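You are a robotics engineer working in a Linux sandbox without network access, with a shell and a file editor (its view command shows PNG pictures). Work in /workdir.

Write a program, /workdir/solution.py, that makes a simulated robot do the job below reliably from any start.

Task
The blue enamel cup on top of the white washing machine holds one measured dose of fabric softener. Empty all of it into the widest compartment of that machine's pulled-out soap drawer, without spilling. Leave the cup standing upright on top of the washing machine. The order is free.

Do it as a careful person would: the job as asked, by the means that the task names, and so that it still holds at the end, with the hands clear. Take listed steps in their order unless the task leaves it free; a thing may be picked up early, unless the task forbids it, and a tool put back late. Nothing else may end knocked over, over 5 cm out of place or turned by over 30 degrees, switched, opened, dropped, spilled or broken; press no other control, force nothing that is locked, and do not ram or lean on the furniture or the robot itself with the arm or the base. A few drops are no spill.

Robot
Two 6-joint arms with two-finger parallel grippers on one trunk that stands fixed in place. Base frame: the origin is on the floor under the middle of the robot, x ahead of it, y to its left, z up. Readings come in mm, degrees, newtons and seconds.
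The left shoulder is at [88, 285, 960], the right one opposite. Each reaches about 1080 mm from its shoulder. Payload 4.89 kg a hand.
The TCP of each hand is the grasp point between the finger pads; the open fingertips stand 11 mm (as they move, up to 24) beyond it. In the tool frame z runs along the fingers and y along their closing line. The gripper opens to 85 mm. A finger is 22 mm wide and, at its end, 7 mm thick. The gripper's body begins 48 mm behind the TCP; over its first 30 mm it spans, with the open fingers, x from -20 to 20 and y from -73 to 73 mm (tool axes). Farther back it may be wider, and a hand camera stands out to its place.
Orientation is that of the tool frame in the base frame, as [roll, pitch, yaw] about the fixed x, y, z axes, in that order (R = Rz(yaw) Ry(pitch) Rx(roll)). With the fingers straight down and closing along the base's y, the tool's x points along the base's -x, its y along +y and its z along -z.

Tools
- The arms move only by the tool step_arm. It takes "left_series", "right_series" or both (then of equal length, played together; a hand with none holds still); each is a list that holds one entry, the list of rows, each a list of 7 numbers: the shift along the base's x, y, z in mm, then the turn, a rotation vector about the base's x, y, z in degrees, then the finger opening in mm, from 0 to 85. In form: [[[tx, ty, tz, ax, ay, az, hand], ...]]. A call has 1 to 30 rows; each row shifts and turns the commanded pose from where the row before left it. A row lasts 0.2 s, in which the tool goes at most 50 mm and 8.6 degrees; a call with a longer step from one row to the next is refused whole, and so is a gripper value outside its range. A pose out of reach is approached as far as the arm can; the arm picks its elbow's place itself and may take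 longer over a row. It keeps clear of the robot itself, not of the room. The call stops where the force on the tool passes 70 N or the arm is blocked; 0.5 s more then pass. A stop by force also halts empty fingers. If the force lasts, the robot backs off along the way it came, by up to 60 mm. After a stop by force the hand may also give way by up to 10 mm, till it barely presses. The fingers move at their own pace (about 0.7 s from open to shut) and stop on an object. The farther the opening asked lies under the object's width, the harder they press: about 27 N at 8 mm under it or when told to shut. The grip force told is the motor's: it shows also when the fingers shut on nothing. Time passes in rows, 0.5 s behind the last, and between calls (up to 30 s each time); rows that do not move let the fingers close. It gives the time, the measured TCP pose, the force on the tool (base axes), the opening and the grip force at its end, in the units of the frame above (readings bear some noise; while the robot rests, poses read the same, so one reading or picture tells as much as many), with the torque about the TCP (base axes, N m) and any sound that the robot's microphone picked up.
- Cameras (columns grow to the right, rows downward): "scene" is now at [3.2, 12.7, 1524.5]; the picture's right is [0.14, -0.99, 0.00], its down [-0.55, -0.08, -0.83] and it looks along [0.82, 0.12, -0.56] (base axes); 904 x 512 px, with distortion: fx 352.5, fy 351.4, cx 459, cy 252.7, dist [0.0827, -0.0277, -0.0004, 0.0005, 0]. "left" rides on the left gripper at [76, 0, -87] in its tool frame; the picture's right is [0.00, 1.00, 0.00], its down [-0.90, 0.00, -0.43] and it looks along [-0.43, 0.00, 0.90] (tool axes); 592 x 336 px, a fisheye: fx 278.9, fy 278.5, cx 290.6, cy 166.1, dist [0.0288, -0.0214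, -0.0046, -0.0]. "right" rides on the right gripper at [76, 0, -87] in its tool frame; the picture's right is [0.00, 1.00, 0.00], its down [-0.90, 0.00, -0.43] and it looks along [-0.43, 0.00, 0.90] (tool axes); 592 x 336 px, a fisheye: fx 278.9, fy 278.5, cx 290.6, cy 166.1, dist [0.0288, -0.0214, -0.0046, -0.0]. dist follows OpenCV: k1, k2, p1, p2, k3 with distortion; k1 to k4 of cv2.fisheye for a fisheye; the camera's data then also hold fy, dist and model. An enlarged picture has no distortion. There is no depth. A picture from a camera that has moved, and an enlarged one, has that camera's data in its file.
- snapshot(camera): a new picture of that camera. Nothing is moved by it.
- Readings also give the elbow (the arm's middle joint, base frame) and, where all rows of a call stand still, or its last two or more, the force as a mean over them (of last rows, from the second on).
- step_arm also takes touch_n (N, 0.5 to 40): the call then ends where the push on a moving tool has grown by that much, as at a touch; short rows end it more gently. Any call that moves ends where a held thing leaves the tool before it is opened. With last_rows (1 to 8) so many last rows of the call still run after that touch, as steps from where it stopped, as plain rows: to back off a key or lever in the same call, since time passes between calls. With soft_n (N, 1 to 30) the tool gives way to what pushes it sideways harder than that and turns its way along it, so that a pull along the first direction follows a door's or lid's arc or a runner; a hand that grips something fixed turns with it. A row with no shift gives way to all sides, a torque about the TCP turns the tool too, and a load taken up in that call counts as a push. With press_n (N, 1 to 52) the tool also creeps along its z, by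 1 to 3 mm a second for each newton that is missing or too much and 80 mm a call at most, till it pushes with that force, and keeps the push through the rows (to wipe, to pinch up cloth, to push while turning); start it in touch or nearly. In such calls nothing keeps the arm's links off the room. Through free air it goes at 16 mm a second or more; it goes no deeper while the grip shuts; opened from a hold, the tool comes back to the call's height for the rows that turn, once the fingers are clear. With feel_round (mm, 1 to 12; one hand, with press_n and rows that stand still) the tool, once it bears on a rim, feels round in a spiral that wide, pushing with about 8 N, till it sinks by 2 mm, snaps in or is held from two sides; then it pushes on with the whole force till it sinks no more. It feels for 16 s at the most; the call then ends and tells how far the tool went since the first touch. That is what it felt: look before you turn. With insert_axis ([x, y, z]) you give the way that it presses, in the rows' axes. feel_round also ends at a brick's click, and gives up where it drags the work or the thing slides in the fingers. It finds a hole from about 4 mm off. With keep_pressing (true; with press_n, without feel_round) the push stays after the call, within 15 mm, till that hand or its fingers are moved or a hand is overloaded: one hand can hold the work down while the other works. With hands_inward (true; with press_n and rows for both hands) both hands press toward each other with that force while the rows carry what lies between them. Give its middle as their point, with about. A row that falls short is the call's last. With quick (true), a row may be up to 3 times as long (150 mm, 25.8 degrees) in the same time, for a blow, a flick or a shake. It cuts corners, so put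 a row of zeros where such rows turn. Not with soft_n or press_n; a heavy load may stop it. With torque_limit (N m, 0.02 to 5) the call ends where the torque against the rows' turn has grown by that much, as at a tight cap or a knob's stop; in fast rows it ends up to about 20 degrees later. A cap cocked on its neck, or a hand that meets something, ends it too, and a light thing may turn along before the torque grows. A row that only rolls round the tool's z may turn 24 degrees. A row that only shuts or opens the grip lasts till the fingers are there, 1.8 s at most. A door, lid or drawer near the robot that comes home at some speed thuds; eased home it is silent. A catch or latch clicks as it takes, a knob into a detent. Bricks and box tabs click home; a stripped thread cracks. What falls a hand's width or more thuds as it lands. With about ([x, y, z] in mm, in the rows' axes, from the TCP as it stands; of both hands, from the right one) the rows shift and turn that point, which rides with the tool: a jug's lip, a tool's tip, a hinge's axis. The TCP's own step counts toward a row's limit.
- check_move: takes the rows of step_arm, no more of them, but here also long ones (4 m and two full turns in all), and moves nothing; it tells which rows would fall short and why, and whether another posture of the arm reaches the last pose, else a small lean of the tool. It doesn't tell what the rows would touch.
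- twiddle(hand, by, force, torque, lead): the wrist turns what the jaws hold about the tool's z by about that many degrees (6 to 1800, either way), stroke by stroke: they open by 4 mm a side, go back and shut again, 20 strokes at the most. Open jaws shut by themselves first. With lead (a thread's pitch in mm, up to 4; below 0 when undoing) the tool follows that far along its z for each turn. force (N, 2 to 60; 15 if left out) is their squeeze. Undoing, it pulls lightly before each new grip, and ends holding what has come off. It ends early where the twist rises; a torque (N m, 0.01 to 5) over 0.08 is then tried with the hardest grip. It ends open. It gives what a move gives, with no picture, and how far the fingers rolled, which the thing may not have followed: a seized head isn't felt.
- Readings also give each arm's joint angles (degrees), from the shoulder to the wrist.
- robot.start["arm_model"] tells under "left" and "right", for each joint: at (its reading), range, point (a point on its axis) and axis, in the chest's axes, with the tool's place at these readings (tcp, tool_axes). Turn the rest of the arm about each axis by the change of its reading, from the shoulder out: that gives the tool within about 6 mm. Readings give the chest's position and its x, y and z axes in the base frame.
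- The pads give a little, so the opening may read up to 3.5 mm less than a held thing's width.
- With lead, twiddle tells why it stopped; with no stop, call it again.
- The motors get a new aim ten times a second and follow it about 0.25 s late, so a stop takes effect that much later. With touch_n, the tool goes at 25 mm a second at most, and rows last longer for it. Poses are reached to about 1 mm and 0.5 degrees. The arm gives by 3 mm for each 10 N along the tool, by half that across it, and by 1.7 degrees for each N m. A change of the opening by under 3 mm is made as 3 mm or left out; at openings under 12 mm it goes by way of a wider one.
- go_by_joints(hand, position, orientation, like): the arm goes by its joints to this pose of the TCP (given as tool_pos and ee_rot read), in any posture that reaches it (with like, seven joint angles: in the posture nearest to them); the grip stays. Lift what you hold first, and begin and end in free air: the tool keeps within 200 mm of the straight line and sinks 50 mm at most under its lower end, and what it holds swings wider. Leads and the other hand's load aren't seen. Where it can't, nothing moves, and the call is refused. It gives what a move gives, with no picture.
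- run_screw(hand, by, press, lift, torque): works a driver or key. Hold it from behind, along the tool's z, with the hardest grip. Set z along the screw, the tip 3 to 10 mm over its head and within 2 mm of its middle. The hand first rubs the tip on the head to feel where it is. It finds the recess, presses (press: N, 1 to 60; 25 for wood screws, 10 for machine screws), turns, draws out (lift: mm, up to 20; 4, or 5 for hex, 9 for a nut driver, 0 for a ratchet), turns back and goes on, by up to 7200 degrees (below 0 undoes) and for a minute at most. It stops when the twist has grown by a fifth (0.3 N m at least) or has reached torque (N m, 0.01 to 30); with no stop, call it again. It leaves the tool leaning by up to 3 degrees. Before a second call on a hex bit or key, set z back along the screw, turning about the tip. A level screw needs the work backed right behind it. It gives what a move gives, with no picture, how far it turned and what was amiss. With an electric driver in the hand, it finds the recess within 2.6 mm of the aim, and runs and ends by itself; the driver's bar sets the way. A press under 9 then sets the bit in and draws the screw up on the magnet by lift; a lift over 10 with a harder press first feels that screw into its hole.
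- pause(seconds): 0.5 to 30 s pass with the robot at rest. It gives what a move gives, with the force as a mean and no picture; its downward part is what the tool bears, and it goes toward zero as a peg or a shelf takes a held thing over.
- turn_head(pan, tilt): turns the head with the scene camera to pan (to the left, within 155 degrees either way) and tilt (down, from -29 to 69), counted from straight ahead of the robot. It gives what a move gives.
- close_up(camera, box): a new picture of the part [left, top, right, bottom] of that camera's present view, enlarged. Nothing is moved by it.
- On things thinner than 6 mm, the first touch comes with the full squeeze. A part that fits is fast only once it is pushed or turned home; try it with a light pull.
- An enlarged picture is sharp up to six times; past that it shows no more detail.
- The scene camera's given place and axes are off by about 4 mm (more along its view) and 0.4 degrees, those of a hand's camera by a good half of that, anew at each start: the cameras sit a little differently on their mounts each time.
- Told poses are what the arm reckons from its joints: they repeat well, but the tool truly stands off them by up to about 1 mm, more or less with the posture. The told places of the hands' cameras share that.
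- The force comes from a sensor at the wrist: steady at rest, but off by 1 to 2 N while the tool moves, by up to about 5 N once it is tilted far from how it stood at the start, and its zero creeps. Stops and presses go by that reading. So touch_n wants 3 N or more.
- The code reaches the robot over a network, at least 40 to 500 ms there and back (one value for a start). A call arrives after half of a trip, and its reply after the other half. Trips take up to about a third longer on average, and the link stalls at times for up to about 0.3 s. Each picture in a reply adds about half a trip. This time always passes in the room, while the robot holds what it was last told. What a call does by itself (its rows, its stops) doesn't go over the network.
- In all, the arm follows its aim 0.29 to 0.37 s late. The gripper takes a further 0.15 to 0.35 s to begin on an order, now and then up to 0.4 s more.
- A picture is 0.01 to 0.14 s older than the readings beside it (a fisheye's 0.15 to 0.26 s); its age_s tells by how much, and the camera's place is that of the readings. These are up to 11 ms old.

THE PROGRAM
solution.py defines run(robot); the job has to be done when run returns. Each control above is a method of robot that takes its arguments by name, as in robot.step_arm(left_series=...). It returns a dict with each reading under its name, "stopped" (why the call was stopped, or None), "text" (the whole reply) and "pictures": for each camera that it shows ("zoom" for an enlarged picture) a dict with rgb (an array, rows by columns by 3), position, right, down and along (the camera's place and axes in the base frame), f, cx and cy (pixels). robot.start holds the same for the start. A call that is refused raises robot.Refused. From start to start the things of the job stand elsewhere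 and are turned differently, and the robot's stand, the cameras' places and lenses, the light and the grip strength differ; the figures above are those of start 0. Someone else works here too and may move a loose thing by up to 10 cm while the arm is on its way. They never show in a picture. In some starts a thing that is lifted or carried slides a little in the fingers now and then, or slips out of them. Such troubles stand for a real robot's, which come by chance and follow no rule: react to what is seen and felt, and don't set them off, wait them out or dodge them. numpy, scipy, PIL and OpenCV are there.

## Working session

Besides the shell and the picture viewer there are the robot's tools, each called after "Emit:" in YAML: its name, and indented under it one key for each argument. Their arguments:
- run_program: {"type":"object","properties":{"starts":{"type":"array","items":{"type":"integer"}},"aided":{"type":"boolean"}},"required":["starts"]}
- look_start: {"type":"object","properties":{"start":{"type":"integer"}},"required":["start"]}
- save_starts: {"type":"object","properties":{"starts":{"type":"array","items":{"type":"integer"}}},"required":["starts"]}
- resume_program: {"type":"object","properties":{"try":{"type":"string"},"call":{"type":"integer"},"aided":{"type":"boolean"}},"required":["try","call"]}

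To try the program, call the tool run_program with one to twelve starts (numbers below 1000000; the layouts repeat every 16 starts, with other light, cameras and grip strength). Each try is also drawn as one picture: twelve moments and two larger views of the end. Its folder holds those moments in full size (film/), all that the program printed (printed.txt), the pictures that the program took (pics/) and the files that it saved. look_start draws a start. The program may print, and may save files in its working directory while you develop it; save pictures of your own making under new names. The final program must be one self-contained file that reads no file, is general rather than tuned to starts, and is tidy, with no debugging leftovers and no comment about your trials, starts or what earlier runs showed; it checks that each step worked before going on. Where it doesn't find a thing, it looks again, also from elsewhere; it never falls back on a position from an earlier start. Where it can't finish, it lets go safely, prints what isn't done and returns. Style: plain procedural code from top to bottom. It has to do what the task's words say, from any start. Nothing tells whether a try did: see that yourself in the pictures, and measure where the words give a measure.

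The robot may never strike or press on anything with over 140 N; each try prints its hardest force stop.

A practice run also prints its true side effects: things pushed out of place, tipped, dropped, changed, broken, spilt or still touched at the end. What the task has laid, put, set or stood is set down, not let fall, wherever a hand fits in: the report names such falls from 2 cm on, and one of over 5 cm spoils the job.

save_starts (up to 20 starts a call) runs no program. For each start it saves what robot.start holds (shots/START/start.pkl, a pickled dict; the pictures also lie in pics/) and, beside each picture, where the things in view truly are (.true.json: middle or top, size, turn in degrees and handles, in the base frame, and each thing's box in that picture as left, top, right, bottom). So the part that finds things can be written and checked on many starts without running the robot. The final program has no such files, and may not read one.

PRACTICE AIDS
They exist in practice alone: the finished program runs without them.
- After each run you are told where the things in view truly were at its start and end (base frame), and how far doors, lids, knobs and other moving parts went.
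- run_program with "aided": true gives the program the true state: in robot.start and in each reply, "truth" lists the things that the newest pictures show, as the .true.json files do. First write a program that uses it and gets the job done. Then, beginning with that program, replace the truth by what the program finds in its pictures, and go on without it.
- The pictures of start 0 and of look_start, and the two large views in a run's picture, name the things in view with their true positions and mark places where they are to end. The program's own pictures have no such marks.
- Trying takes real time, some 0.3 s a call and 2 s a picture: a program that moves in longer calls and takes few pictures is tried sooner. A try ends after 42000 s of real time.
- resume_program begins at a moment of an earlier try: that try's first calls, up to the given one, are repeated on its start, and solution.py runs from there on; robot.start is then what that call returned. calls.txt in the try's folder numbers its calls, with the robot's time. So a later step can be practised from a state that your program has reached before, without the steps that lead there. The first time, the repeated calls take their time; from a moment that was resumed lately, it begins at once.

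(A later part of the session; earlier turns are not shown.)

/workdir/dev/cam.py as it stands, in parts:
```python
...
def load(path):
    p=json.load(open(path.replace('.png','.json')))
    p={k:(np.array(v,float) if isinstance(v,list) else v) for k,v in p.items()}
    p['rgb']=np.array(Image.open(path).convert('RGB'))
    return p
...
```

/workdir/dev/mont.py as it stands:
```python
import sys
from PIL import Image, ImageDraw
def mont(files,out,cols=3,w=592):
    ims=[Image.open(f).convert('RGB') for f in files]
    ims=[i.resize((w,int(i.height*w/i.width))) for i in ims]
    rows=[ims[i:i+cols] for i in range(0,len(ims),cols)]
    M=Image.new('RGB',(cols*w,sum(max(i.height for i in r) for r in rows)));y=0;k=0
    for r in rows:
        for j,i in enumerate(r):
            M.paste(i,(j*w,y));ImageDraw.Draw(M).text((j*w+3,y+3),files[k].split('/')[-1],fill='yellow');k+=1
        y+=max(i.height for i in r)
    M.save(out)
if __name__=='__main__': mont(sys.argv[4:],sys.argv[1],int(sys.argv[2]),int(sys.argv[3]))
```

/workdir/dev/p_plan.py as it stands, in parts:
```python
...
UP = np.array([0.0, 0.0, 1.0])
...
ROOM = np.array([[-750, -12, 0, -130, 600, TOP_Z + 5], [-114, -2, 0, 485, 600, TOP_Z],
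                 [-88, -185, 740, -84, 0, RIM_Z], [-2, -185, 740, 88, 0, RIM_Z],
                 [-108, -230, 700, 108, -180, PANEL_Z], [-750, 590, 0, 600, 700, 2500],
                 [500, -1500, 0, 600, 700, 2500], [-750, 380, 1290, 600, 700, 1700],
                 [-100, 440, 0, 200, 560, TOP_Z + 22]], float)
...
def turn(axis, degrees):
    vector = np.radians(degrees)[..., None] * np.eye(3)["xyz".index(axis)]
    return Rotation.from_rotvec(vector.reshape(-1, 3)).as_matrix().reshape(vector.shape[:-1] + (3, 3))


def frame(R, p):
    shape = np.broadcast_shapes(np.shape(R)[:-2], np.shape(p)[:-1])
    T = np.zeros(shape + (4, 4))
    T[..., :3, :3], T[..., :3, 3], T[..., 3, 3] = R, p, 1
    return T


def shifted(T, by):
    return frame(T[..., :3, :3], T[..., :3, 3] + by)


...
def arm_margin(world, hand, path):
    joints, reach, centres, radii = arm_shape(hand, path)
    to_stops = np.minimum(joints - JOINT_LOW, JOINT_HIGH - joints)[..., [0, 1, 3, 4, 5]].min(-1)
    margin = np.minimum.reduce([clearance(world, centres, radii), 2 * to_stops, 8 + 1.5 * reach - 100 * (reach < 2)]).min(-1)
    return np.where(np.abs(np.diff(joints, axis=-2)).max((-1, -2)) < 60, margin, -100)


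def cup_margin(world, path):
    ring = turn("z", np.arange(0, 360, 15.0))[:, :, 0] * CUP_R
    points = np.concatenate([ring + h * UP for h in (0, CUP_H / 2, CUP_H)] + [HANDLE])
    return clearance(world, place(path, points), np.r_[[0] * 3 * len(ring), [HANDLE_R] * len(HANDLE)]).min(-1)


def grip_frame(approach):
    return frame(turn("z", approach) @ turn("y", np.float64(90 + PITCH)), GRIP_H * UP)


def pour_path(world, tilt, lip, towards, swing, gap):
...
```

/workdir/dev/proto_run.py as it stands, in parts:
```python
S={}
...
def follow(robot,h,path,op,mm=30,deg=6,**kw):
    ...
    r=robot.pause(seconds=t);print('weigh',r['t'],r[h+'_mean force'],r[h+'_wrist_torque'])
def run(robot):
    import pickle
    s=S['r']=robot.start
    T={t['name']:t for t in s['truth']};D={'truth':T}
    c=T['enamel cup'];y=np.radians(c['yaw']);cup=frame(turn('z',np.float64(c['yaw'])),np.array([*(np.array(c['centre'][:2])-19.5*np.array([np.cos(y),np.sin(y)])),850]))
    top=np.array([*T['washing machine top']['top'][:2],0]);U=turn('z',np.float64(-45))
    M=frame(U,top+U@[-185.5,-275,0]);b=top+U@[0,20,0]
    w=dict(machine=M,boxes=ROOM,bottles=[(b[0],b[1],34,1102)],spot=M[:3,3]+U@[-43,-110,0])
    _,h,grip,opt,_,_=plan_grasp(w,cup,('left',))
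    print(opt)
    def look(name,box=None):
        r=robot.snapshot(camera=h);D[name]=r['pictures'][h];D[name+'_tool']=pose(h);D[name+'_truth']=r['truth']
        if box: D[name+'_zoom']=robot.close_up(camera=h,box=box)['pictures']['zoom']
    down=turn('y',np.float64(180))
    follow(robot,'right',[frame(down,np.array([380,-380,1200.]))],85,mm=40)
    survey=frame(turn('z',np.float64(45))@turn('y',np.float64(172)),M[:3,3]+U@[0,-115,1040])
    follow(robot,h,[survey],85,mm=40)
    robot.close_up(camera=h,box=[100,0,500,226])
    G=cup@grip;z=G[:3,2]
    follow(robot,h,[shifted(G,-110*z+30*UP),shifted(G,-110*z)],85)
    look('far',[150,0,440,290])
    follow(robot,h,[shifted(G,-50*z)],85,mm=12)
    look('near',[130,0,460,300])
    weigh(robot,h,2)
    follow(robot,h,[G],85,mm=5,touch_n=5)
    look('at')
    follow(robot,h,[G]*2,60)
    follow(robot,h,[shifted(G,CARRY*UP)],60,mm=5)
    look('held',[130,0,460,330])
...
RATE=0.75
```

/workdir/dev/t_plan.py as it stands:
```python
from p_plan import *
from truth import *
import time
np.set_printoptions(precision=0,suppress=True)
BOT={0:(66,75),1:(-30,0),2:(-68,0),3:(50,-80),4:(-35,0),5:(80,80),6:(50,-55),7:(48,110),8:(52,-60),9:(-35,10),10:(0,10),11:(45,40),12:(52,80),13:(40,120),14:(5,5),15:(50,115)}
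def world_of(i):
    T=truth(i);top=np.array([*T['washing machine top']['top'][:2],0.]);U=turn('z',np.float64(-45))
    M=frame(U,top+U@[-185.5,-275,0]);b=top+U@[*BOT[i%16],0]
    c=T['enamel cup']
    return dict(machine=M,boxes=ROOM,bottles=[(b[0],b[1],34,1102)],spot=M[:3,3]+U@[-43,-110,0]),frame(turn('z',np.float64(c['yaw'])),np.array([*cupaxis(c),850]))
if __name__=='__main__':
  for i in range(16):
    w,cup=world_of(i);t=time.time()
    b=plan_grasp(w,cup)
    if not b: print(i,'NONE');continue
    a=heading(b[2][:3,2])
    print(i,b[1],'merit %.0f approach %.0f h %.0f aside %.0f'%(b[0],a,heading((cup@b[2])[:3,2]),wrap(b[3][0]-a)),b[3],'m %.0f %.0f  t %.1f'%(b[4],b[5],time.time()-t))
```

Emit:
run_program:
  starts: [9,5]
  aided: true

```text
start 9: the program ran to its end; ended at 102 s after 39 calls; force stops 0; side effects: none; picture: runs/007_start9/film.png
truly, at the start (base frame, mm): enamel cup middle [848.0, 112.0, 890.0], turned 171.0 degrees; washing machine soap drawer middle [701.0, 2.0, 770.0], slid to 200.0 (shut 0.0, open 200.0); washing machine top top [1114.0, 152.0, 850.0], turned -45.0 degrees; wool scarf middle [765.0, 483.0, 853.0], its own corners [[542.0, 382.0, 853.0], [652.0, 268.0, 853.0], [982.0, 585.0, 853.0], [872.0, 699.0, 853.0]], 100% lying open; tumble dryer program dial middle [446.0, 382.0, 776.0], turned to 0.0 degrees (shut 0.0, open 315.0); face cloth middle [511.0, 622.0, 853.0], its own corners [[329.0, 608.0, 853.0], [517.0, 445.0, 853.0], [685.0, 634.0, 853.0], [496.0, 797.0, 853.0]], 100% lying open; tumble dryer power button middle [561.0, 278.0, 760.0], slid to -0.0 (shut 0.0, open 2.0); tumble dryer start button middle [635.0, 204.0, 760.0], slid to -0.0 (shut 0.0, open 2.0); tumble dryer water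 tank middle [375.0, 570.0, 768.0], slid to 0.0 (shut 0.0, open 200.0)
truly, at the end (base frame, mm): enamel cup middle [867.0, 109.0, 890.0], turned 159.0 degrees; washing machine soap drawer middle [701.0, 2.0, 770.0], slid to 200.0 (shut 0.0, open 200.0); washing machine top top [1114.0, 152.0, 850.0], turned -45.0 degrees; washing machine program dial middle [906.0, -49.0, 776.0], turned to 0.0 degrees (shut 0.0, open 315.0); tumble dryer start button middle [635.0, 204.0, 760.0], slid to -0.0 (shut 0.0, open 2.0); tumble dryer power button middle [561.0, 278.0, 760.0], slid to -0.0 (shut 0.0, open 2.0); softener bottle middle [1086.0, 180.0, 975.0], turned -45.0 degrees; hand towel middle [670.0, -702.0, 1094.0], its own corners [[763.0, -595.0, 977.0], [565.0, -782.0, 981.0], [580.0, -803.0, 978.0], [778.0, -617.0, 982.0]], 15% lying open; washing machine power button middle [1021.0, -153.0, 760.0], slid to -0.0 (shut 0.0, open 2.0)
truly, parts that move: washing machine soap drawer slides from 0 (shut) to 200 (open) mm: 200 at the start, 200 to 200 on the way, 200 at the end; tumble dryer program dial turns from 0 (shut) to 315 (open) degrees: 0 at the start, 0 to 0 on the way, 0 at the end; tumble dryer power button slides from 0 (shut) to 2 (open) mm: -0 at the start, -0 to -0 on the way, -0 at the end; tumble dryer start button slides from 0 (shut) to 2 (open) mm: -0 at the start, -0 to -0 on the way, -0 at the end; tumble dryer water tank slides from 0 (shut) to 200 (open) mm: 0 at the start, 0 to 0 on the way, 0 at the end; washing machine program dial turns from 0 (shut) to 315 (open) degrees: 0 at the start, 0 to 0 on the way, 0 at the end; washing machine power button slides from 0 (shut) to 2 (open) mm: -0 at the start, -0 to -0 on the way, -0 at the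 end; washing machine start button slides from 0 (shut) to 2 (open) mm: -0 at the start, -0 to -0 on the way, -0 at the end
[175.   0.   0.   6.]
8.2 right None 85.1 0.1 [-0.2, 0.0, 0.1] []
   err [-0.6  0.1  0.1]
11.4 left None 85.1 0.1 [0.4, 0.6, 0.2] []
   err [-0.36  0.   -0.3 ]
15.6 left None 85.1 0.0 [0.9, -0.5, -0.7] []
   err [-0.04  0.37  1.2 ]
18.8 left None 85.1 0.0 [1.1, -0.6, -0.7] []
   err [ 0.59 -0.34 -0.96]
weigh 22.6 [1.06, -0.5, -0.48] [0.02, 0.07, -0.02]
25.6 left None 85.1 0.1 [1.3, -0.5, -0.6] []
   err [-1.16 -0.25  1.1 ]
27.5 left None 80.4 31.9 [-0.4, -0.7, 1.1] []
   err [ 0.04 -0.35  0.5 ]
29.3 left None 80.4 31.7 [1.4, -0.3, -2.9] []
   err [ 0.54  0.75 -0.9 ]
weigh 33.1 [1.15, -0.49, -3.1] [0.03, -0.01, 0.01]
37.3 left None 80.0 32.0 [0.3, -4.5, 1.4] []
41.3 left None 80.0 31.6 [0.3, -4.0, -0.5] []
   err [ 1.13 -0.22 -1.2 ]
weigh 44.1 [0.0, -4.2, -0.63] [0.27, 0.06, -0.41]
50.3 left None 80.0 31.7 [0.2, 0.1, -1.4] []
   err [ 0.02 -0.12  0.93]
57.3 left None 80.0 31.8 [1.7, 1.6, -1.0] []
64.1 left None 80.0 32.5 [3.0, 1.3, -1.0] []
   err [-0.13  0.12 -0.52]
67.1 left None 80.0 31.9 [3.5, 1.2, -1.0] []
   err [ 5.    5.16 -5.2 ]
weigh 70.9 [3.52, 1.23, -1.0] [-0.06, 0.34, 0.31]
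72.6 left None 80.0 32.2 [3.4, 1.3, -1.1] ["left hand out of reach, approached as far as the arm can: row 1 (row 1: the arm would meet the robot's body; short by 4.0 mm and 5.0 degrees)"]
76.6 left None 80.0 31.0 [-0.2, -0.1, -1.1] []
   err [-20.27 -20.72 -17.1 ]
weigh 79.4 [-0.12, 0.18, -1.03] [-0.02, 0.03, 0.01]
83.6 left None 80.0 31.8 [-7.2, -3.7, 11.8] []
87.8 left None 80.0 31.9 [-0.2, 0.1, 1.9] []
   err [-1.46  0.65  0.4 ]
weigh 90.7 [-0.14, 0.03, 1.88] [0.15, 0.1, 0.04]
92.1 left stopped in row 3 (left hand): the force on the tool changed by as much as was asked; the commanded pose now lies on the row's line, as far along as the tool got 80.0 31.9 [1.2, -0.5, -0.5] []
   err [-0.96  0.25 26.3 ]
94.3 left None 85.1 0.1 [0.6, -0.5, -0.9] []
   err [-0.1  0.   0. ]
97.0 left None 85.1 0.1 [1.6, -0.6, -0.8] []
   err [ 0.66  0.27 -0.7 ]
101.7 left None 85.1 0.1 [0.5, 1.2, 0.0] []
   err [ 0.34 -0.1   0.  ]

start 5: the program ran to its end; ended at 93 s after 38 calls; force stops 0; side effects: none; picture: runs/007_start5/film.png
truly, at the start (base frame, mm): enamel cup middle [821.0, 215.0, 890.0], turned -22.0 degrees; washing machine soap drawer middle [666.0, 37.0, 770.0], slid to 200.0 (shut 0.0, open 200.0); washing machine top top [1078.0, 187.0, 850.0], turned -45.0 degrees; tumble dryer program dial middle [411.0, 418.0, 776.0], turned to 0.0 degrees (shut 0.0, open 315.0); tumble dryer power button middle [526.0, 314.0, 760.0], slid to -0.0 (shut 0.0, open 2.0); tumble dryer start button middle [600.0, 239.0, 760.0], slid to -0.0 (shut 0.0, open 2.0)
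truly, at the end (base frame, mm): enamel cup middle [820.0, 216.0, 890.0], turned -22.0 degrees; washing machine soap drawer middle [666.0, 37.0, 770.0], slid to 200.0 (shut 0.0, open 200.0); washing machine top top [1078.0, 187.0, 850.0], turned -45.0 degrees; washing machine program dial middle [870.0, -14.0, 776.0], turned to 0.0 degrees (shut 0.0, open 315.0); tumble dryer start button middle [600.0, 239.0, 760.0], slid to -0.0 (shut 0.0, open 2.0); hand towel middle [635.0, -667.0, 1094.0], its own corners [[728.0, -560.0, 977.0], [530.0, -747.0, 981.0], [545.0, -768.0, 978.0], [743.0, -582.0, 982.0]], 15% lying open; tumble dryer power button middle [526.0, 314.0, 760.0], slid to -0.0 (shut 0.0, open 2.0); washing machine power button middle [985.0, -118.0, 760.0], slid to -0.0 (shut 0.0, open 2.0)
truly, parts that move: washing machine soap drawer slides from 0 (shut) to 200 (open) mm: 200 at the start, 200 to 200 on the way, 200 at the end; tumble dryer program dial turns from 0 (shut) to 315 (open) degrees: 0 at the start, 0 to 0 on the way, 0 at the end; tumble dryer power button slides from 0 (shut) to 2 (open) mm: -0 at the start, -0 to -0 on the way, -0 at the end; tumble dryer start button slides from 0 (shut) to 2 (open) mm: -0 at the start, -0 to -0 on the way, -0 at the end; washing machine program dial turns from 0 (shut) to 315 (open) degrees: 0 at the start, 0 to 0 on the way, 0 at the end; washing machine power button slides from 0 (shut) to 2 (open) mm: -0 at the start, -0 to -0 on the way, -0 at the end
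[65. 20.  0. 16.]
4.9 right None 85.2 0.1 [0.6, 0.3, -0.4] []
   err [-0.2  0.6  0.5]
7.5 left None 85.2 0.1 [1.0, 0.2, 0.4] []
   err [-0.26 -0.2  -0.6 ]
10.3 left None 85.2 0.1 [1.0, -0.5, -0.2] []
   err [0.13 0.68 1.1 ]
12.5 left None 85.2 0.1 [1.0, -1.3, 0.5] []
   err [-0.42 -0.55 -0.66]
weigh 15.2 [0.84, -1.31, 0.46] [0.04, 0.11, 0.18]
17.9 left None 85.2 0.0 [1.3, -0.6, 0.0] []
   err [ 0.68  0.9  -0.1 ]
19.1 left None 81.3 21.7 [1.0, -0.9, 0.8] []
   err [-0.02 -0.3   0.  ]
20.9 left None 81.3 21.8 [0.4, -1.5, -2.3] []
   err [-0.62 -0.4   0.1 ]
weigh 23.6 [0.31, -1.52, -2.4] [0.12, -0.06, 0.19]
28.4 left None 81.3 21.8 [1.7, 0.8, -2.7] []
33.1 left None 81.3 21.9 [1.0, 3.2, -1.6] []
   err [ 1.61  1.51 -0.2 ]
weigh 35.7 [1.07, 3.13, -1.5] [-0.31, 0.13, 0.24]
41.6 left None 81.3 21.6 [0.1, 1.0, -1.4] []
   err [0.04 0.4  0.29]
48.3 left None 81.3 22.3 [0.0, 0.5, -0.7] []
54.8 left None 81.3 22.1 [-0.4, 0.9, -0.5] []
   err [-0.21 -0.24 -0.22]
57.5 left None 81.3 21.4 [-0.2, 0.9, -1.3] []
   err [ 0.46 -0.09  0.1 ]
weigh 61.1 [-0.33, 0.82, -1.41] [0.0, -0.04, -0.16]
67.9 left None 81.3 22.1 [0.2, 2.8, -1.7] []
   err [ 0.11 -0.39  0.7 ]
weigh 70.4 [0.26, 3.0, -1.61] [-0.32, 0.09, 0.26]
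75.1 left None 81.3 21.8 [1.4, 0.2, -1.9] []
79.8 left None 81.3 21.2 [0.7, -0.9, -0.8] []
   err [-1.92  1.9   0.4 ]
weigh 82.4 [0.82, -0.82, -0.93] [0.03, 0.09, 0.17]
85.6 left stopped in row 13 (left hand): the force on the tool changed by as much as was asked; the commanded pose now lies on the row's line, as far along as the tool got 81.3 21.6 [1.2, -1.7, 0.4] []
   err [-0.62  1.2   6.2 ]
86.9 left None 85.2 0.1 [1.0, -1.2, 0.5] []
   err [-0.1  0.1  0. ]
89.6 left None 85.2 0.1 [1.5, -1.0, 0.2] []
   err [-0.27 -0.92 -0.4 ]
92.5 left None 85.2 0.0 [0.6, -0.3, 0.4] []
   err [-0.36  0.2   0.5 ]
```

```bash
cd /workdir/runs; ls 007_start9/pics 007_start5/pics | grep png | tr '\n' ' '; python3 ../dev/mont.py ../pics/a.png 2 800 $(ls 007_start9/pics/*zoom.png | sed -n '1p;$p') $(ls 007_start5/pics/*zoom.png | sed -n '1p;$p')
```

```text
000_left.png 000_right.png 000_scene.png 004_zoom.png 006_left.png 007_zoom.png 009_left.png 011_zoom.png 015_left.png 018_left.png 019_zoom.png 035_left.png 048_left.png 049_zoom.png 051_zoom.png 000_left.png 000_right.png 000_scene.png 004_zoom.png 007_left.png 008_zoom.png 010_left.png 011_zoom.png 015_left.png 019_left.png 020_zoom.png 036_left.png 050_left.png 051_zoom.png 053_zoom.png 
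```

View /workdir/pics/a.png

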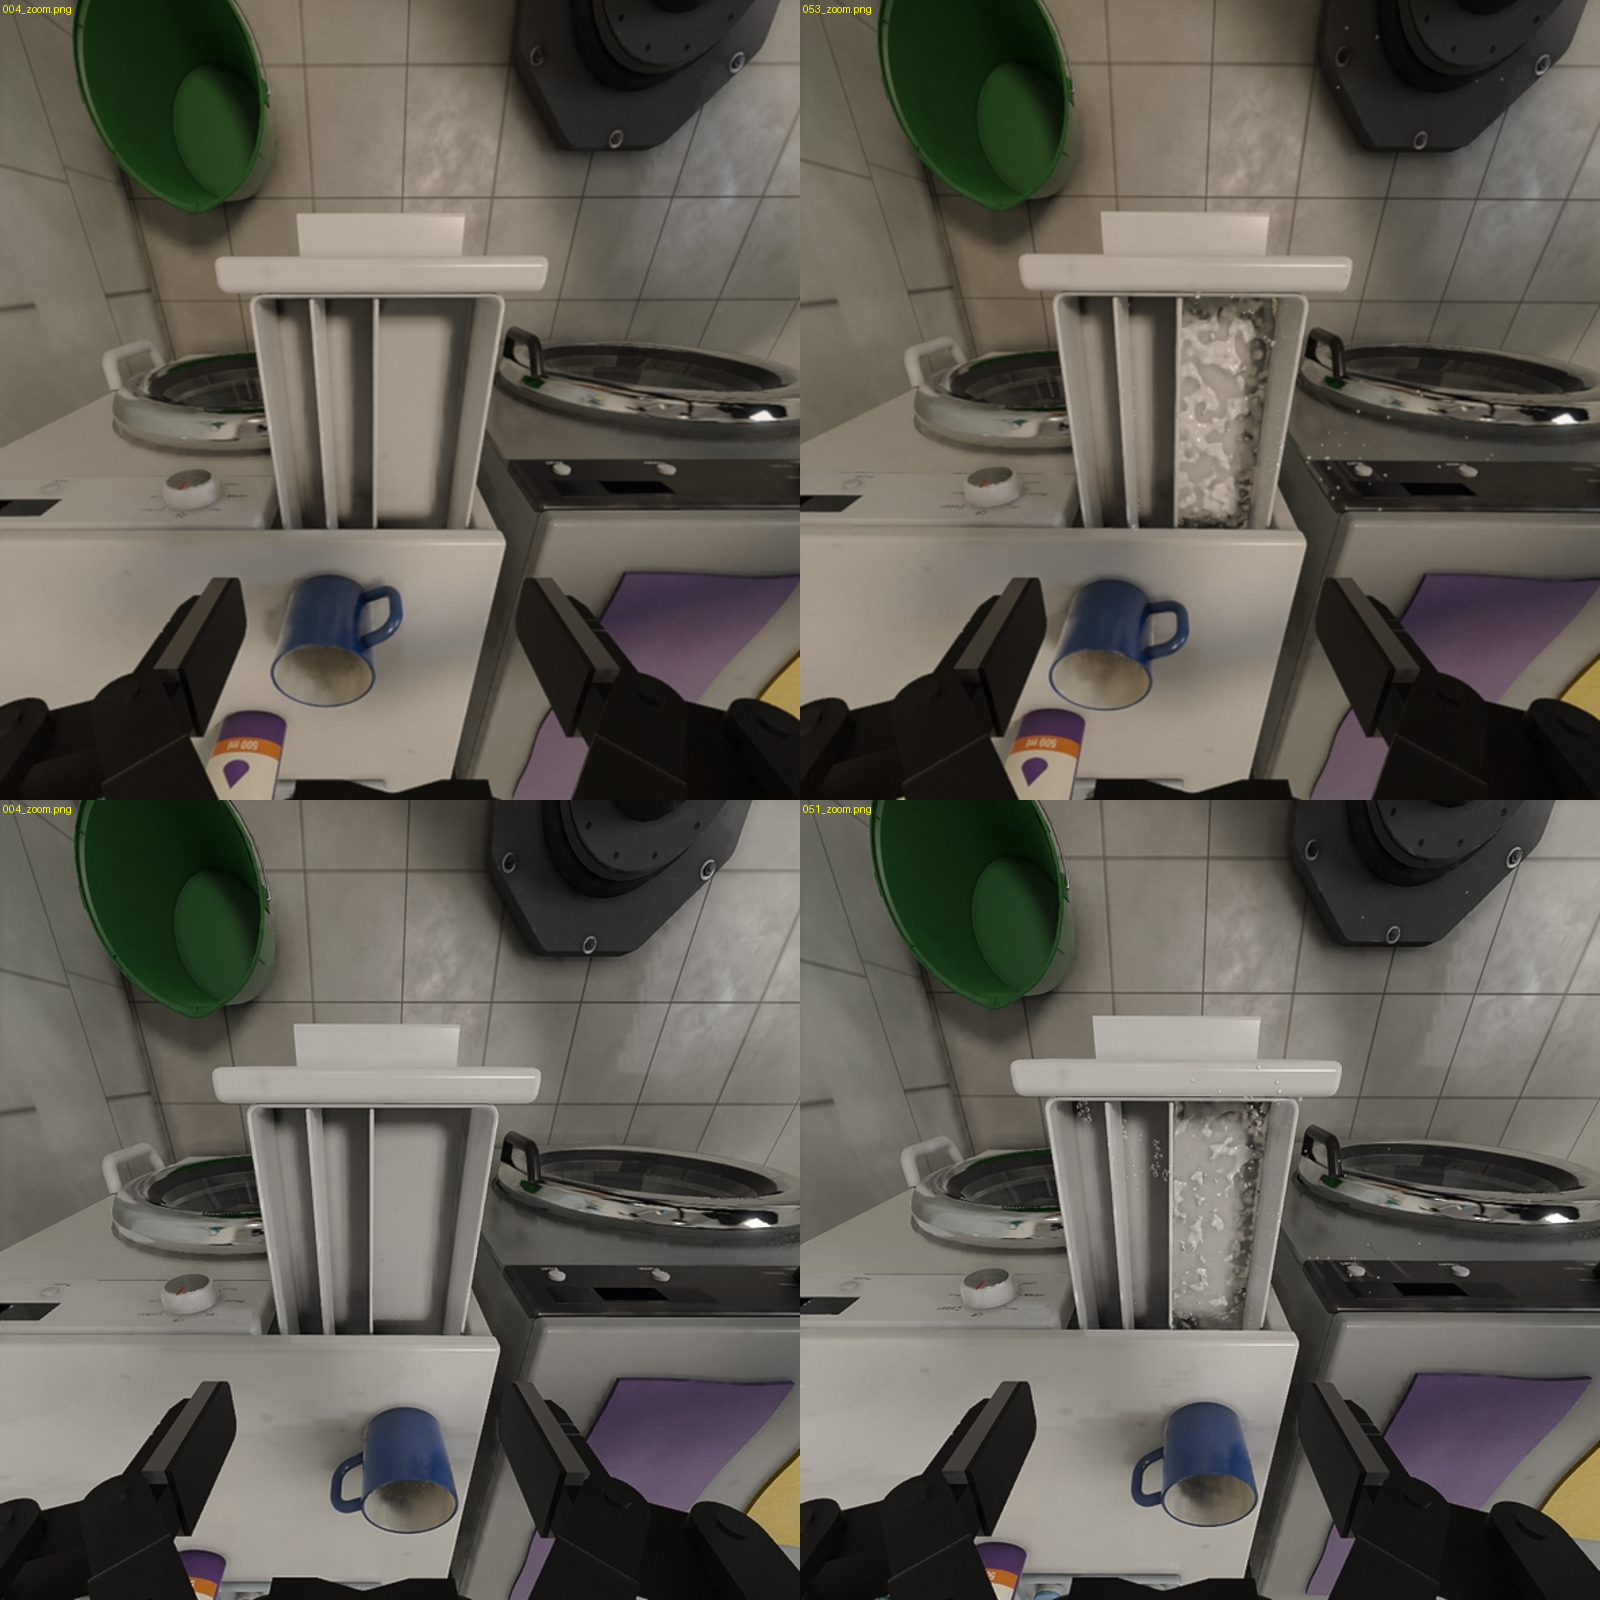

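View /workdir/runs/007_start9/film.png

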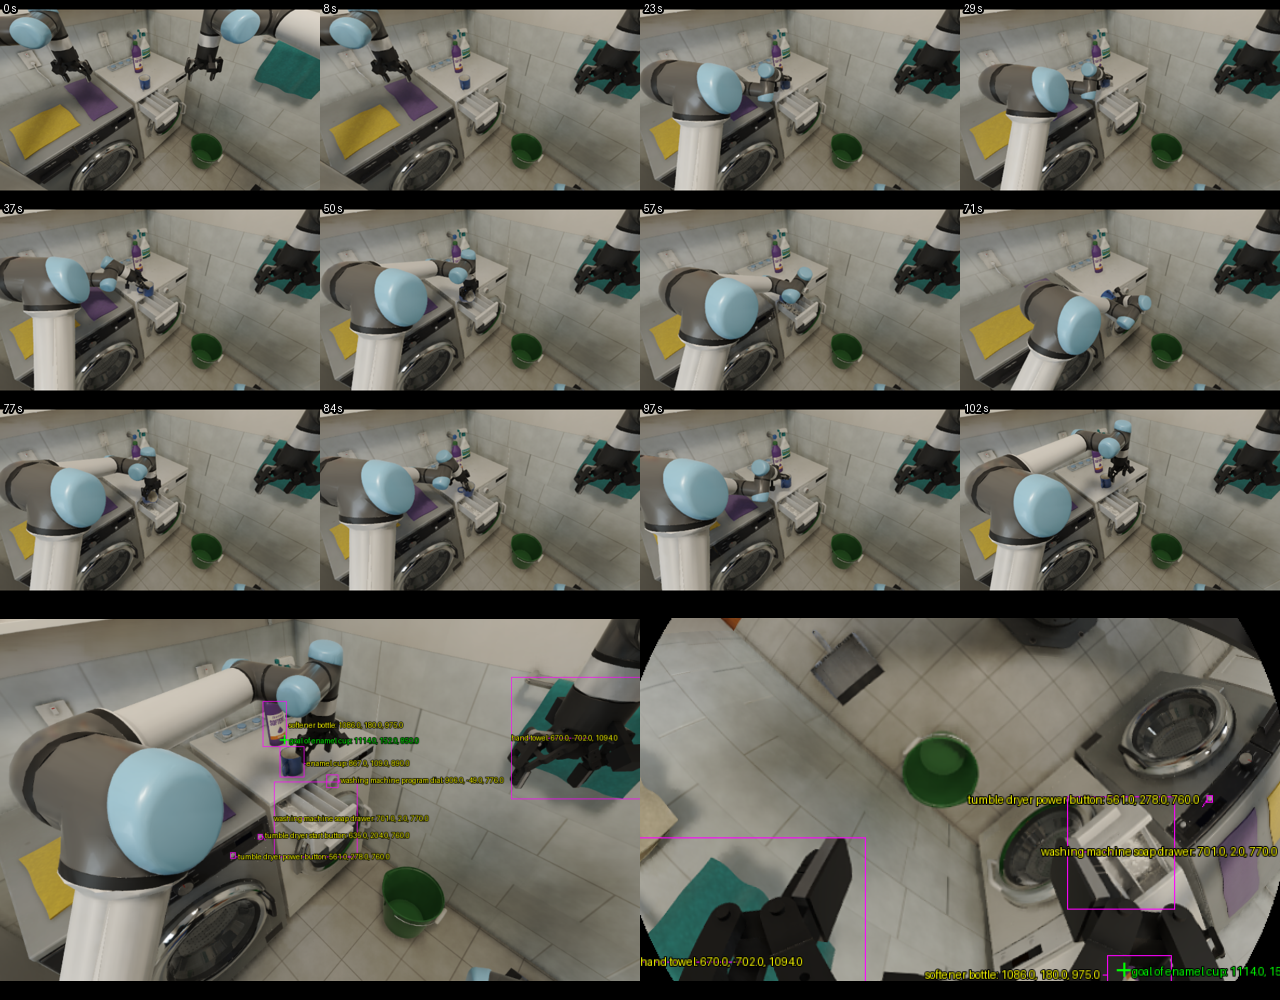

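```bash
cd /workdir; python3 -c "
import pickle
D=pickle.load(open('runs/007_start5/data.pkl','rb'))
for k in ('held_truth','poured_truth','end_truth'): print(k,[t for t in D[k] if 'cup' in t['name'] or 'soap' in t['name']])
"; sed -n 14,24p runs/007_start5/calls.txt; sed -n 14,24p runs/007_start9/calls.txt
python3 - <<'EOF'
s=open('/workdir/dev/proto_run.py').read()
head=s[:s.index('def run(robot)')]
open('/workdir/dev/splash_run.py','w').write(head+'''
def run(robot):
    S['r']=robot.start;h='left'
    top=np.array([1078,187,0]);U=turn('z',np.float64(-45))
    M=frame(U,top+U@[-185.5,-275,0])
    w=dict(machine=M,boxes=ROOM,bottles=[],spot=M[:3,3]+U@[-43,LIPV,0])
    grip=grip_frame(np.float64(35));opt=np.array(OPT,float)
    P=lambda t:pour_path(w,np.array(t,float),*opt)@grip
    print(cup_margin(w,pour_path(w,np.arange(0,116.,4),*opt)),arm_margin(w,h,P(np.arange(0,116.,4))))
    follow(robot,h,[P(0)],60,mm=15,deg=4)
    follow(robot,h,P(np.arange(2,53,2)),60)
    follow(robot,h,P(np.r_[np.arange(53,97,RATE),np.arange(98,111,2)]),60)
    robot.pause(seconds=2)
    follow(robot,h,P(np.arange(108,-1,-4)),60)
    survey=frame(turn('z',np.float64(45))@turn('y',np.float64(172)),M[:3,3]+U@[0,-115,1040])
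    follow(robot,h,[shifted(P(0),100*UP),shifted(survey,U@[0,-30,0])],60,mm=30)
    p=robot.snapshot(camera='scene')['pictures']['scene']
    follow(robot,h,[frame(turn('y',np.float64(138)),np.array([520,520,1100.]))],60,mm=40)
    follow(robot,'right',[survey],85,mm=40)
    robot.close_up(camera='right',box=[200,0,480,190])
''')
EOF
mk(){ cat dev/p_plan.py dev/splash_run.py > solution.py; echo "RATE=$1; OPT=$2; LIPV=$3" >> solution.py; }; mk 2.5 "[50,0,0,6]" -110
```

```text
held_truth [{'name': 'enamel cup', 'centre': [820.0, 215.0, 910.0], 'size': [119.0, 80.0, 80.0], 'yaw': -22.0, 'tilt': 0, 'foot_top_z': [870.0, 950.0], 'handles': [[869.0, 195.0, 916.0]]}, {'name': 'washing machine soap drawer', 'centre': [666.0, 37.0, 770.0], 'handles': [[588.0, -34.0, 751.0]], 'moves': 'slides', 'axis': [-0.71, -0.71, 0.0], 'now': 200.0, 'shut_open': [0.0, 200.0]}]
poured_truth [{'name': 'enamel cup', 'centre': [637.0, 103.0, 882.0], 'size': [119.0, 80.0, 80.0], 'yaw': 143.0, 'tilt': 116, 'foot_top_z': [809.0, 955.0], 'handles': [[597.0, 127.0, 860.0]]}, {'name': 'washing machine soap drawer', 'centre': [666.0, 37.0, 770.0], 'handles': [[588.0, -34.0, 751.0]], 'moves': 'slides', 'axis': [-0.71, -0.71, 0.0], 'now': 200.0, 'shut_open': [0.0, 200.0]}]
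end_truth [{'name': 'enamel cup', 'centre': [820.0, 216.0, 890.0], 'size': [119.0, 80.0, 80.0], 'yaw': -22.0, 'tilt': 0, 'foot_top_z': [850.0, 930.0], 'handles': [[869.0, 197.0, 896.0]]}, {'name': 'washing machine soap drawer', 'centre': [666.0, 37.0, 770.0], 'handles': [[588.0, -34.0, 751.0]], 'moves': 'slides', 'axis': [-0.71, -0.71, 0.0], 'now': 200.0, 'shut_open': [0.0, 200.0]}]
14 20.9 s step_arm
15 20.9 s snapshot
16 21.0 s close_up
17 23.6 s pause
18 28.4 s step_arm
19 33.1 s step_arm
20 35.7 s pause
21 41.6 s step_arm
22 48.3 s step_arm
23 54.8 s step_arm
24 57.5 s step_arm
14 29.3 s step_arm
15 29.6 s snapshot
16 30.1 s close_up
17 33.1 s pause
18 37.3 s step_arm
19 41.3 s step_arm
20 44.1 s pause
21 50.3 s step_arm
22 57.3 s step_arm
23 64.1 s step_arm
24 67.1 s step_arm
```

```bash
cd /workdir; sed -i 's/\[1078,187,0\]/[1114,152,0]/; s/np.float64(35)/np.float64(175)/; s/np.arange(98,111,2)/np.arange(98,107,2)/; s/np.arange(108,-1,-4)/np.arange(104,-1,-4)/' dev/splash_run.py; cat > dev/mk.sh <<'EOF'
cd /workdir; cat dev/p_plan.py dev/splash_run.py > solution.py; echo "RATE=$1; OPT=$2; LIPV=$3" >> solution.py
EOF
sh dev/mk.sh 3 "[175,0,0,6]" -110
```

```text
(no output)
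```

Emit:
resume_program:
  try: "007_start9"
  call: 20

```text
start 9: the program ran to its end; ended at 84 s after 11 calls; force stops 0; side effects: enamel cup is still touched; picture: runs/008_start9/film.png
truly, at the start (base frame, mm): enamel cup middle [848.0, 112.0, 890.0], turned 171.0 degrees; washing machine soap drawer middle [701.0, 2.0, 770.0], slid to 200.0 (shut 0.0, open 200.0); washing machine top top [1114.0, 152.0, 850.0], turned -45.0 degrees; wool scarf middle [765.0, 483.0, 853.0], its own corners [[542.0, 382.0, 853.0], [652.0, 268.0, 853.0], [982.0, 585.0, 853.0], [872.0, 699.0, 853.0]], 100% lying open; tumble dryer program dial middle [446.0, 382.0, 776.0], turned to 0.0 degrees (shut 0.0, open 315.0); face cloth middle [511.0, 622.0, 853.0], its own corners [[329.0, 608.0, 853.0], [517.0, 445.0, 853.0], [685.0, 634.0, 853.0], [496.0, 797.0, 853.0]], 100% lying open; tumble dryer power button middle [561.0, 278.0, 760.0], slid to -0.0 (shut 0.0, open 2.0); tumble dryer start button middle [635.0, 204.0, 760.0], slid to -0.0 (shut 0.0, open 2.0); tumble dryer water tank middle [375.0, 570.0, 768.0], slid to 0.0 (shut 0.0, open 200.0)
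truly, at the end (base frame, mm): enamel cup middle [506.0, 521.0, 1058.0], turned -179.0 degrees; washing machine soap drawer middle [701.0, 2.0, 770.0], slid to 200.0 (shut 0.0, open 200.0); washing machine top top [1114.0, 152.0, 850.0], turned -45.0 degrees; face cloth middle [511.0, 622.0, 853.0], its own corners [[329.0, 608.0, 853.0], [517.0, 445.0, 853.0], [685.0, 634.0, 853.0], [496.0, 797.0, 853.0]], 100% lying open; washing machine program dial middle [906.0, -49.0, 776.0], turned to 0.0 degrees (shut 0.0, open 315.0); tumble dryer start button middle [635.0, 204.0, 760.0], slid to -0.0 (shut 0.0, open 2.0); wool scarf middle [765.0, 483.0, 853.0], its own corners [[542.0, 382.0, 853.0], [652.0, 268.0, 853.0], [982.0, 585.0, 853.0], [872.0, 699.0, 853.0]], 100% lying open; tumble dryer program dial middle [446.0, 382.0, 776.0], turned to 0.0 degrees (shut 0.0, open 315.0); tumble dryer water tank middle [375.0, 570.0, 768.0], slid to 0.0 (shut 0.0, open 200.0); tumble dryer power button middle [561.0, 278.0, 760.0], slid to -0.0 (shut 0.0, open 2.0); softener bottle middle [1086.0, 180.0, 975.0], turned -45.0 degrees; wool wash bottle middle [715.0, 707.0, 1470.0], turned -41.0 degrees; washing machine power button middle [1021.0, -153.0, 760.0], slid to -0.0 (shut 0.0, open 2.0)
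truly, parts that move: washing machine soap drawer slides from 0 (shut) to 200 (open) mm: 200 at the start, 200 to 200 on the way, 200 at the end; tumble dryer program dial turns from 0 (shut) to 315 (open) degrees: 0 at the start, 0 to 0 on the way, 0 at the end; tumble dryer power button slides from 0 (shut) to 2 (open) mm: -0 at the start, -0 to -0 on the way, -0 at the end; tumble dryer start button slides from 0 (shut) to 2 (open) mm: -0 at the start, -0 to -0 on the way, -0 at the end; tumble dryer water tank slides from 0 (shut) to 200 (open) mm: 0 at the start, 0 to 0 on the way, 0 at the end; washing machine program dial turns from 0 (shut) to 315 (open) degrees: 0 at the start, 0 to 0 on the way, 0 at the end; washing machine power button slides from 0 (shut) to 2 (open) mm: -0 at the start, -0 to -0 on the way, -0 at the end
17.531195471123116 29.81869914713542
45.3 left None 80.0 31.5 [0.2, -4.2, -0.5] []
   err [ 0.03 -0.42 -0.4 ]
51.5 left None 80.0 31.9 [0.4, 0.2, -1.3] []
   err [ 0.12 -0.42  1.13]
56.5 left None 80.0 31.7 [3.4, 1.2, -1.3] []
   err [ 0.15  0.8  -0.14]
65.7 left None 80.0 32.1 [-0.1, -4.0, -1.5] []
   err [-0.07 -0.22 -0.7 ]
70.3 left None 80.0 31.8 [-0.7, -2.6, -2.3] []
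74.6 left None 80.0 31.6 [0.5, 1.4, -1.1] []
   err [ 1.15 -0.08  0.1 ]
79.1 left None 80.0 31.5 [1.3, -0.1, -2.0] []
   err [0.5 0.4 0.3]
82.9 right None 85.1 0.0 [0.2, 0.0, 0.3] []
   err [0.24 0.4  0.2 ]
```

```bash
cd /workdir; sh dev/mk.sh 0.75 "[175,0,0,-12]" -112
```

```text
(no output)
```

Emit:
resume_program:
  try: "007_start9"
  call: 20

```text
start 9: the program ran to its end; ended at 94 s after 13 calls; force stops 0; side effects: enamel cup is still touched; picture: runs/009_start9/film.png
truly, at the start (base frame, mm): enamel cup middle [848.0, 112.0, 890.0], turned 171.0 degrees; washing machine soap drawer middle [701.0, 2.0, 770.0], slid to 200.0 (shut 0.0, open 200.0); washing machine top top [1114.0, 152.0, 850.0], turned -45.0 degrees; wool scarf middle [765.0, 483.0, 853.0], its own corners [[542.0, 382.0, 853.0], [652.0, 268.0, 853.0], [982.0, 585.0, 853.0], [872.0, 699.0, 853.0]], 100% lying open; tumble dryer program dial middle [446.0, 382.0, 776.0], turned to 0.0 degrees (shut 0.0, open 315.0); face cloth middle [511.0, 622.0, 853.0], its own corners [[329.0, 608.0, 853.0], [517.0, 445.0, 853.0], [685.0, 634.0, 853.0], [496.0, 797.0, 853.0]], 100% lying open; tumble dryer power button middle [561.0, 278.0, 760.0], slid to -0.0 (shut 0.0, open 2.0); tumble dryer start button middle [635.0, 204.0, 760.0], slid to -0.0 (shut 0.0, open 2.0); tumble dryer water tank middle [375.0, 570.0, 768.0], slid to 0.0 (shut 0.0, open 200.0)
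truly, at the end (base frame, mm): enamel cup middle [505.0, 520.0, 1060.0], turned -180.0 degrees; washing machine soap drawer middle [701.0, 2.0, 770.0], slid to 200.0 (shut 0.0, open 200.0); washing machine top top [1114.0, 152.0, 850.0], turned -45.0 degrees; face cloth middle [511.0, 622.0, 853.0], its own corners [[329.0, 608.0, 853.0], [517.0, 445.0, 853.0], [685.0, 634.0, 853.0], [496.0, 797.0, 853.0]], 100% lying open; washing machine program dial middle [906.0, -49.0, 776.0], turned to 0.0 degrees (shut 0.0, open 315.0); tumble dryer start button middle [635.0, 204.0, 760.0], slid to -0.0 (shut 0.0, open 2.0); wool scarf middle [765.0, 483.0, 853.0], its own corners [[542.0, 382.0, 853.0], [652.0, 268.0, 853.0], [982.0, 585.0, 853.0], [872.0, 699.0, 853.0]], 100% lying open; tumble dryer program dial middle [446.0, 382.0, 776.0], turned to 0.0 degrees (shut 0.0, open 315.0); tumble dryer water tank middle [375.0, 570.0, 768.0], slid to 0.0 (shut 0.0, open 200.0); tumble dryer power button middle [561.0, 278.0, 760.0], slid to -0.0 (shut 0.0, open 2.0); softener bottle middle [1086.0, 180.0, 975.0], turned -45.0 degrees; wool wash bottle middle [715.0, 707.0, 1470.0], turned -41.0 degrees; washing machine power button middle [1021.0, -153.0, 760.0], slid to -0.0 (shut 0.0, open 2.0)
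truly, parts that move: washing machine soap drawer slides from 0 (shut) to 200 (open) mm: 200 at the start, 200 to 200 on the way, 200 at the end; tumble dryer program dial turns from 0 (shut) to 315 (open) degrees: 0 at the start, 0 to 0 on the way, 0 at the end; tumble dryer power button slides from 0 (shut) to 2 (open) mm: -0 at the start, -0 to -0 on the way, -0 at the end; tumble dryer start button slides from 0 (shut) to 2 (open) mm: -0 at the start, -0 to -0 on the way, -0 at the end; tumble dryer water tank slides from 0 (shut) to 200 (open) mm: 0 at the start, 0 to 0 on the way, 0 at the end; washing machine program dial turns from 0 (shut) to 315 (open) degrees: 0 at the start, 0 to 0 on the way, 0 at the end; washing machine power button slides from 0 (shut) to 2 (open) mm: -0 at the start, -0 to -0 on the way, -0 at the end
8.68792166275321 13.043431005084699
45.3 left None 80.0 31.5 [-0.3, -4.1, -0.6] []
   err [ 0.24 -0.11 -0.2 ]
51.5 left None 80.0 31.9 [-1.2, -2.1, 1.3] []
   err [-0.26 -1.21  1.83]
56.9 left None 80.0 31.9 [-1.4, -1.3, -0.7] []
62.2 left None 80.0 32.1 [2.1, 1.7, -0.5] []
67.2 left None 80.0 32.1 [3.4, 1.4, -0.9] []
   err [-0.13  0.72 -1.34]
76.4 left None 80.0 32.4 [-0.2, -4.8, -1.7] []
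   err [0.34 0.59 0.1 ]
81.0 left None 80.0 32.1 [-0.6, -2.6, -2.1] []
85.4 left None 80.0 31.6 [0.5, 1.2, -1.2] []
   err [-0.85  0.72 -0.5 ]
89.9 left None 80.0 32.0 [1.3, -0.5, -1.8] []
   err [-0.2  0.2 -0.6]
93.7 right None 85.1 0.1 [0.2, 0.1, 0.0] []
   err [0.14 0.8  1.  ]
```

```bash
cd /workdir; ls runs
```

```text
002_start2
004_start3
005_start3
006_start0
006_start1
006_start4
006_start5
006_start6
006_start7
007_start5
007_start9
008_start9
009_start9
```

```bash
cd /workdir; for d in runs/005* runs/006_start0 runs/006_start7 runs/007* runs/008* runs/009*; do echo $d $(stat -c %y $d | cut -c12-19) $(stat -c %y $d/calls.txt | cut -c12-19); done; stat -c '%y %n' dev/proto_run.py dev/t_plan.py dev/base_collect.py dev/mont.py dev/kin.py dev/plan1.py| cut -c12-19,36-; python3 dev/mont.py pics/a.png 2 800 runs/008_start9/pics/*zoom.png runs/009_start9/pics/*zoom.png; ls runs/008_start9/pics
```

```text
runs/005_start3 13:26:25 00:00:00
runs/006_start0 13:36:11 00:00:00
runs/006_start7 13:36:06 00:00:00
runs/007_start5 14:02:54 00:00:00
runs/007_start9 14:04:20 00:00:00
runs/008_start9 14:41:25 00:00:00
runs/009_start9 15:24:50 00:00:00
13:40:14 dev/proto_run.py
13:38:35 dev/t_plan.py
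13:35:02 dev/base_collect.py
13:33:45 dev/mont.py
12:55:11 dev/kin.py
12:58:01 dev/plan1.py
039_scene.json
039_scene.png
043_zoom.json
043_zoom.png
```

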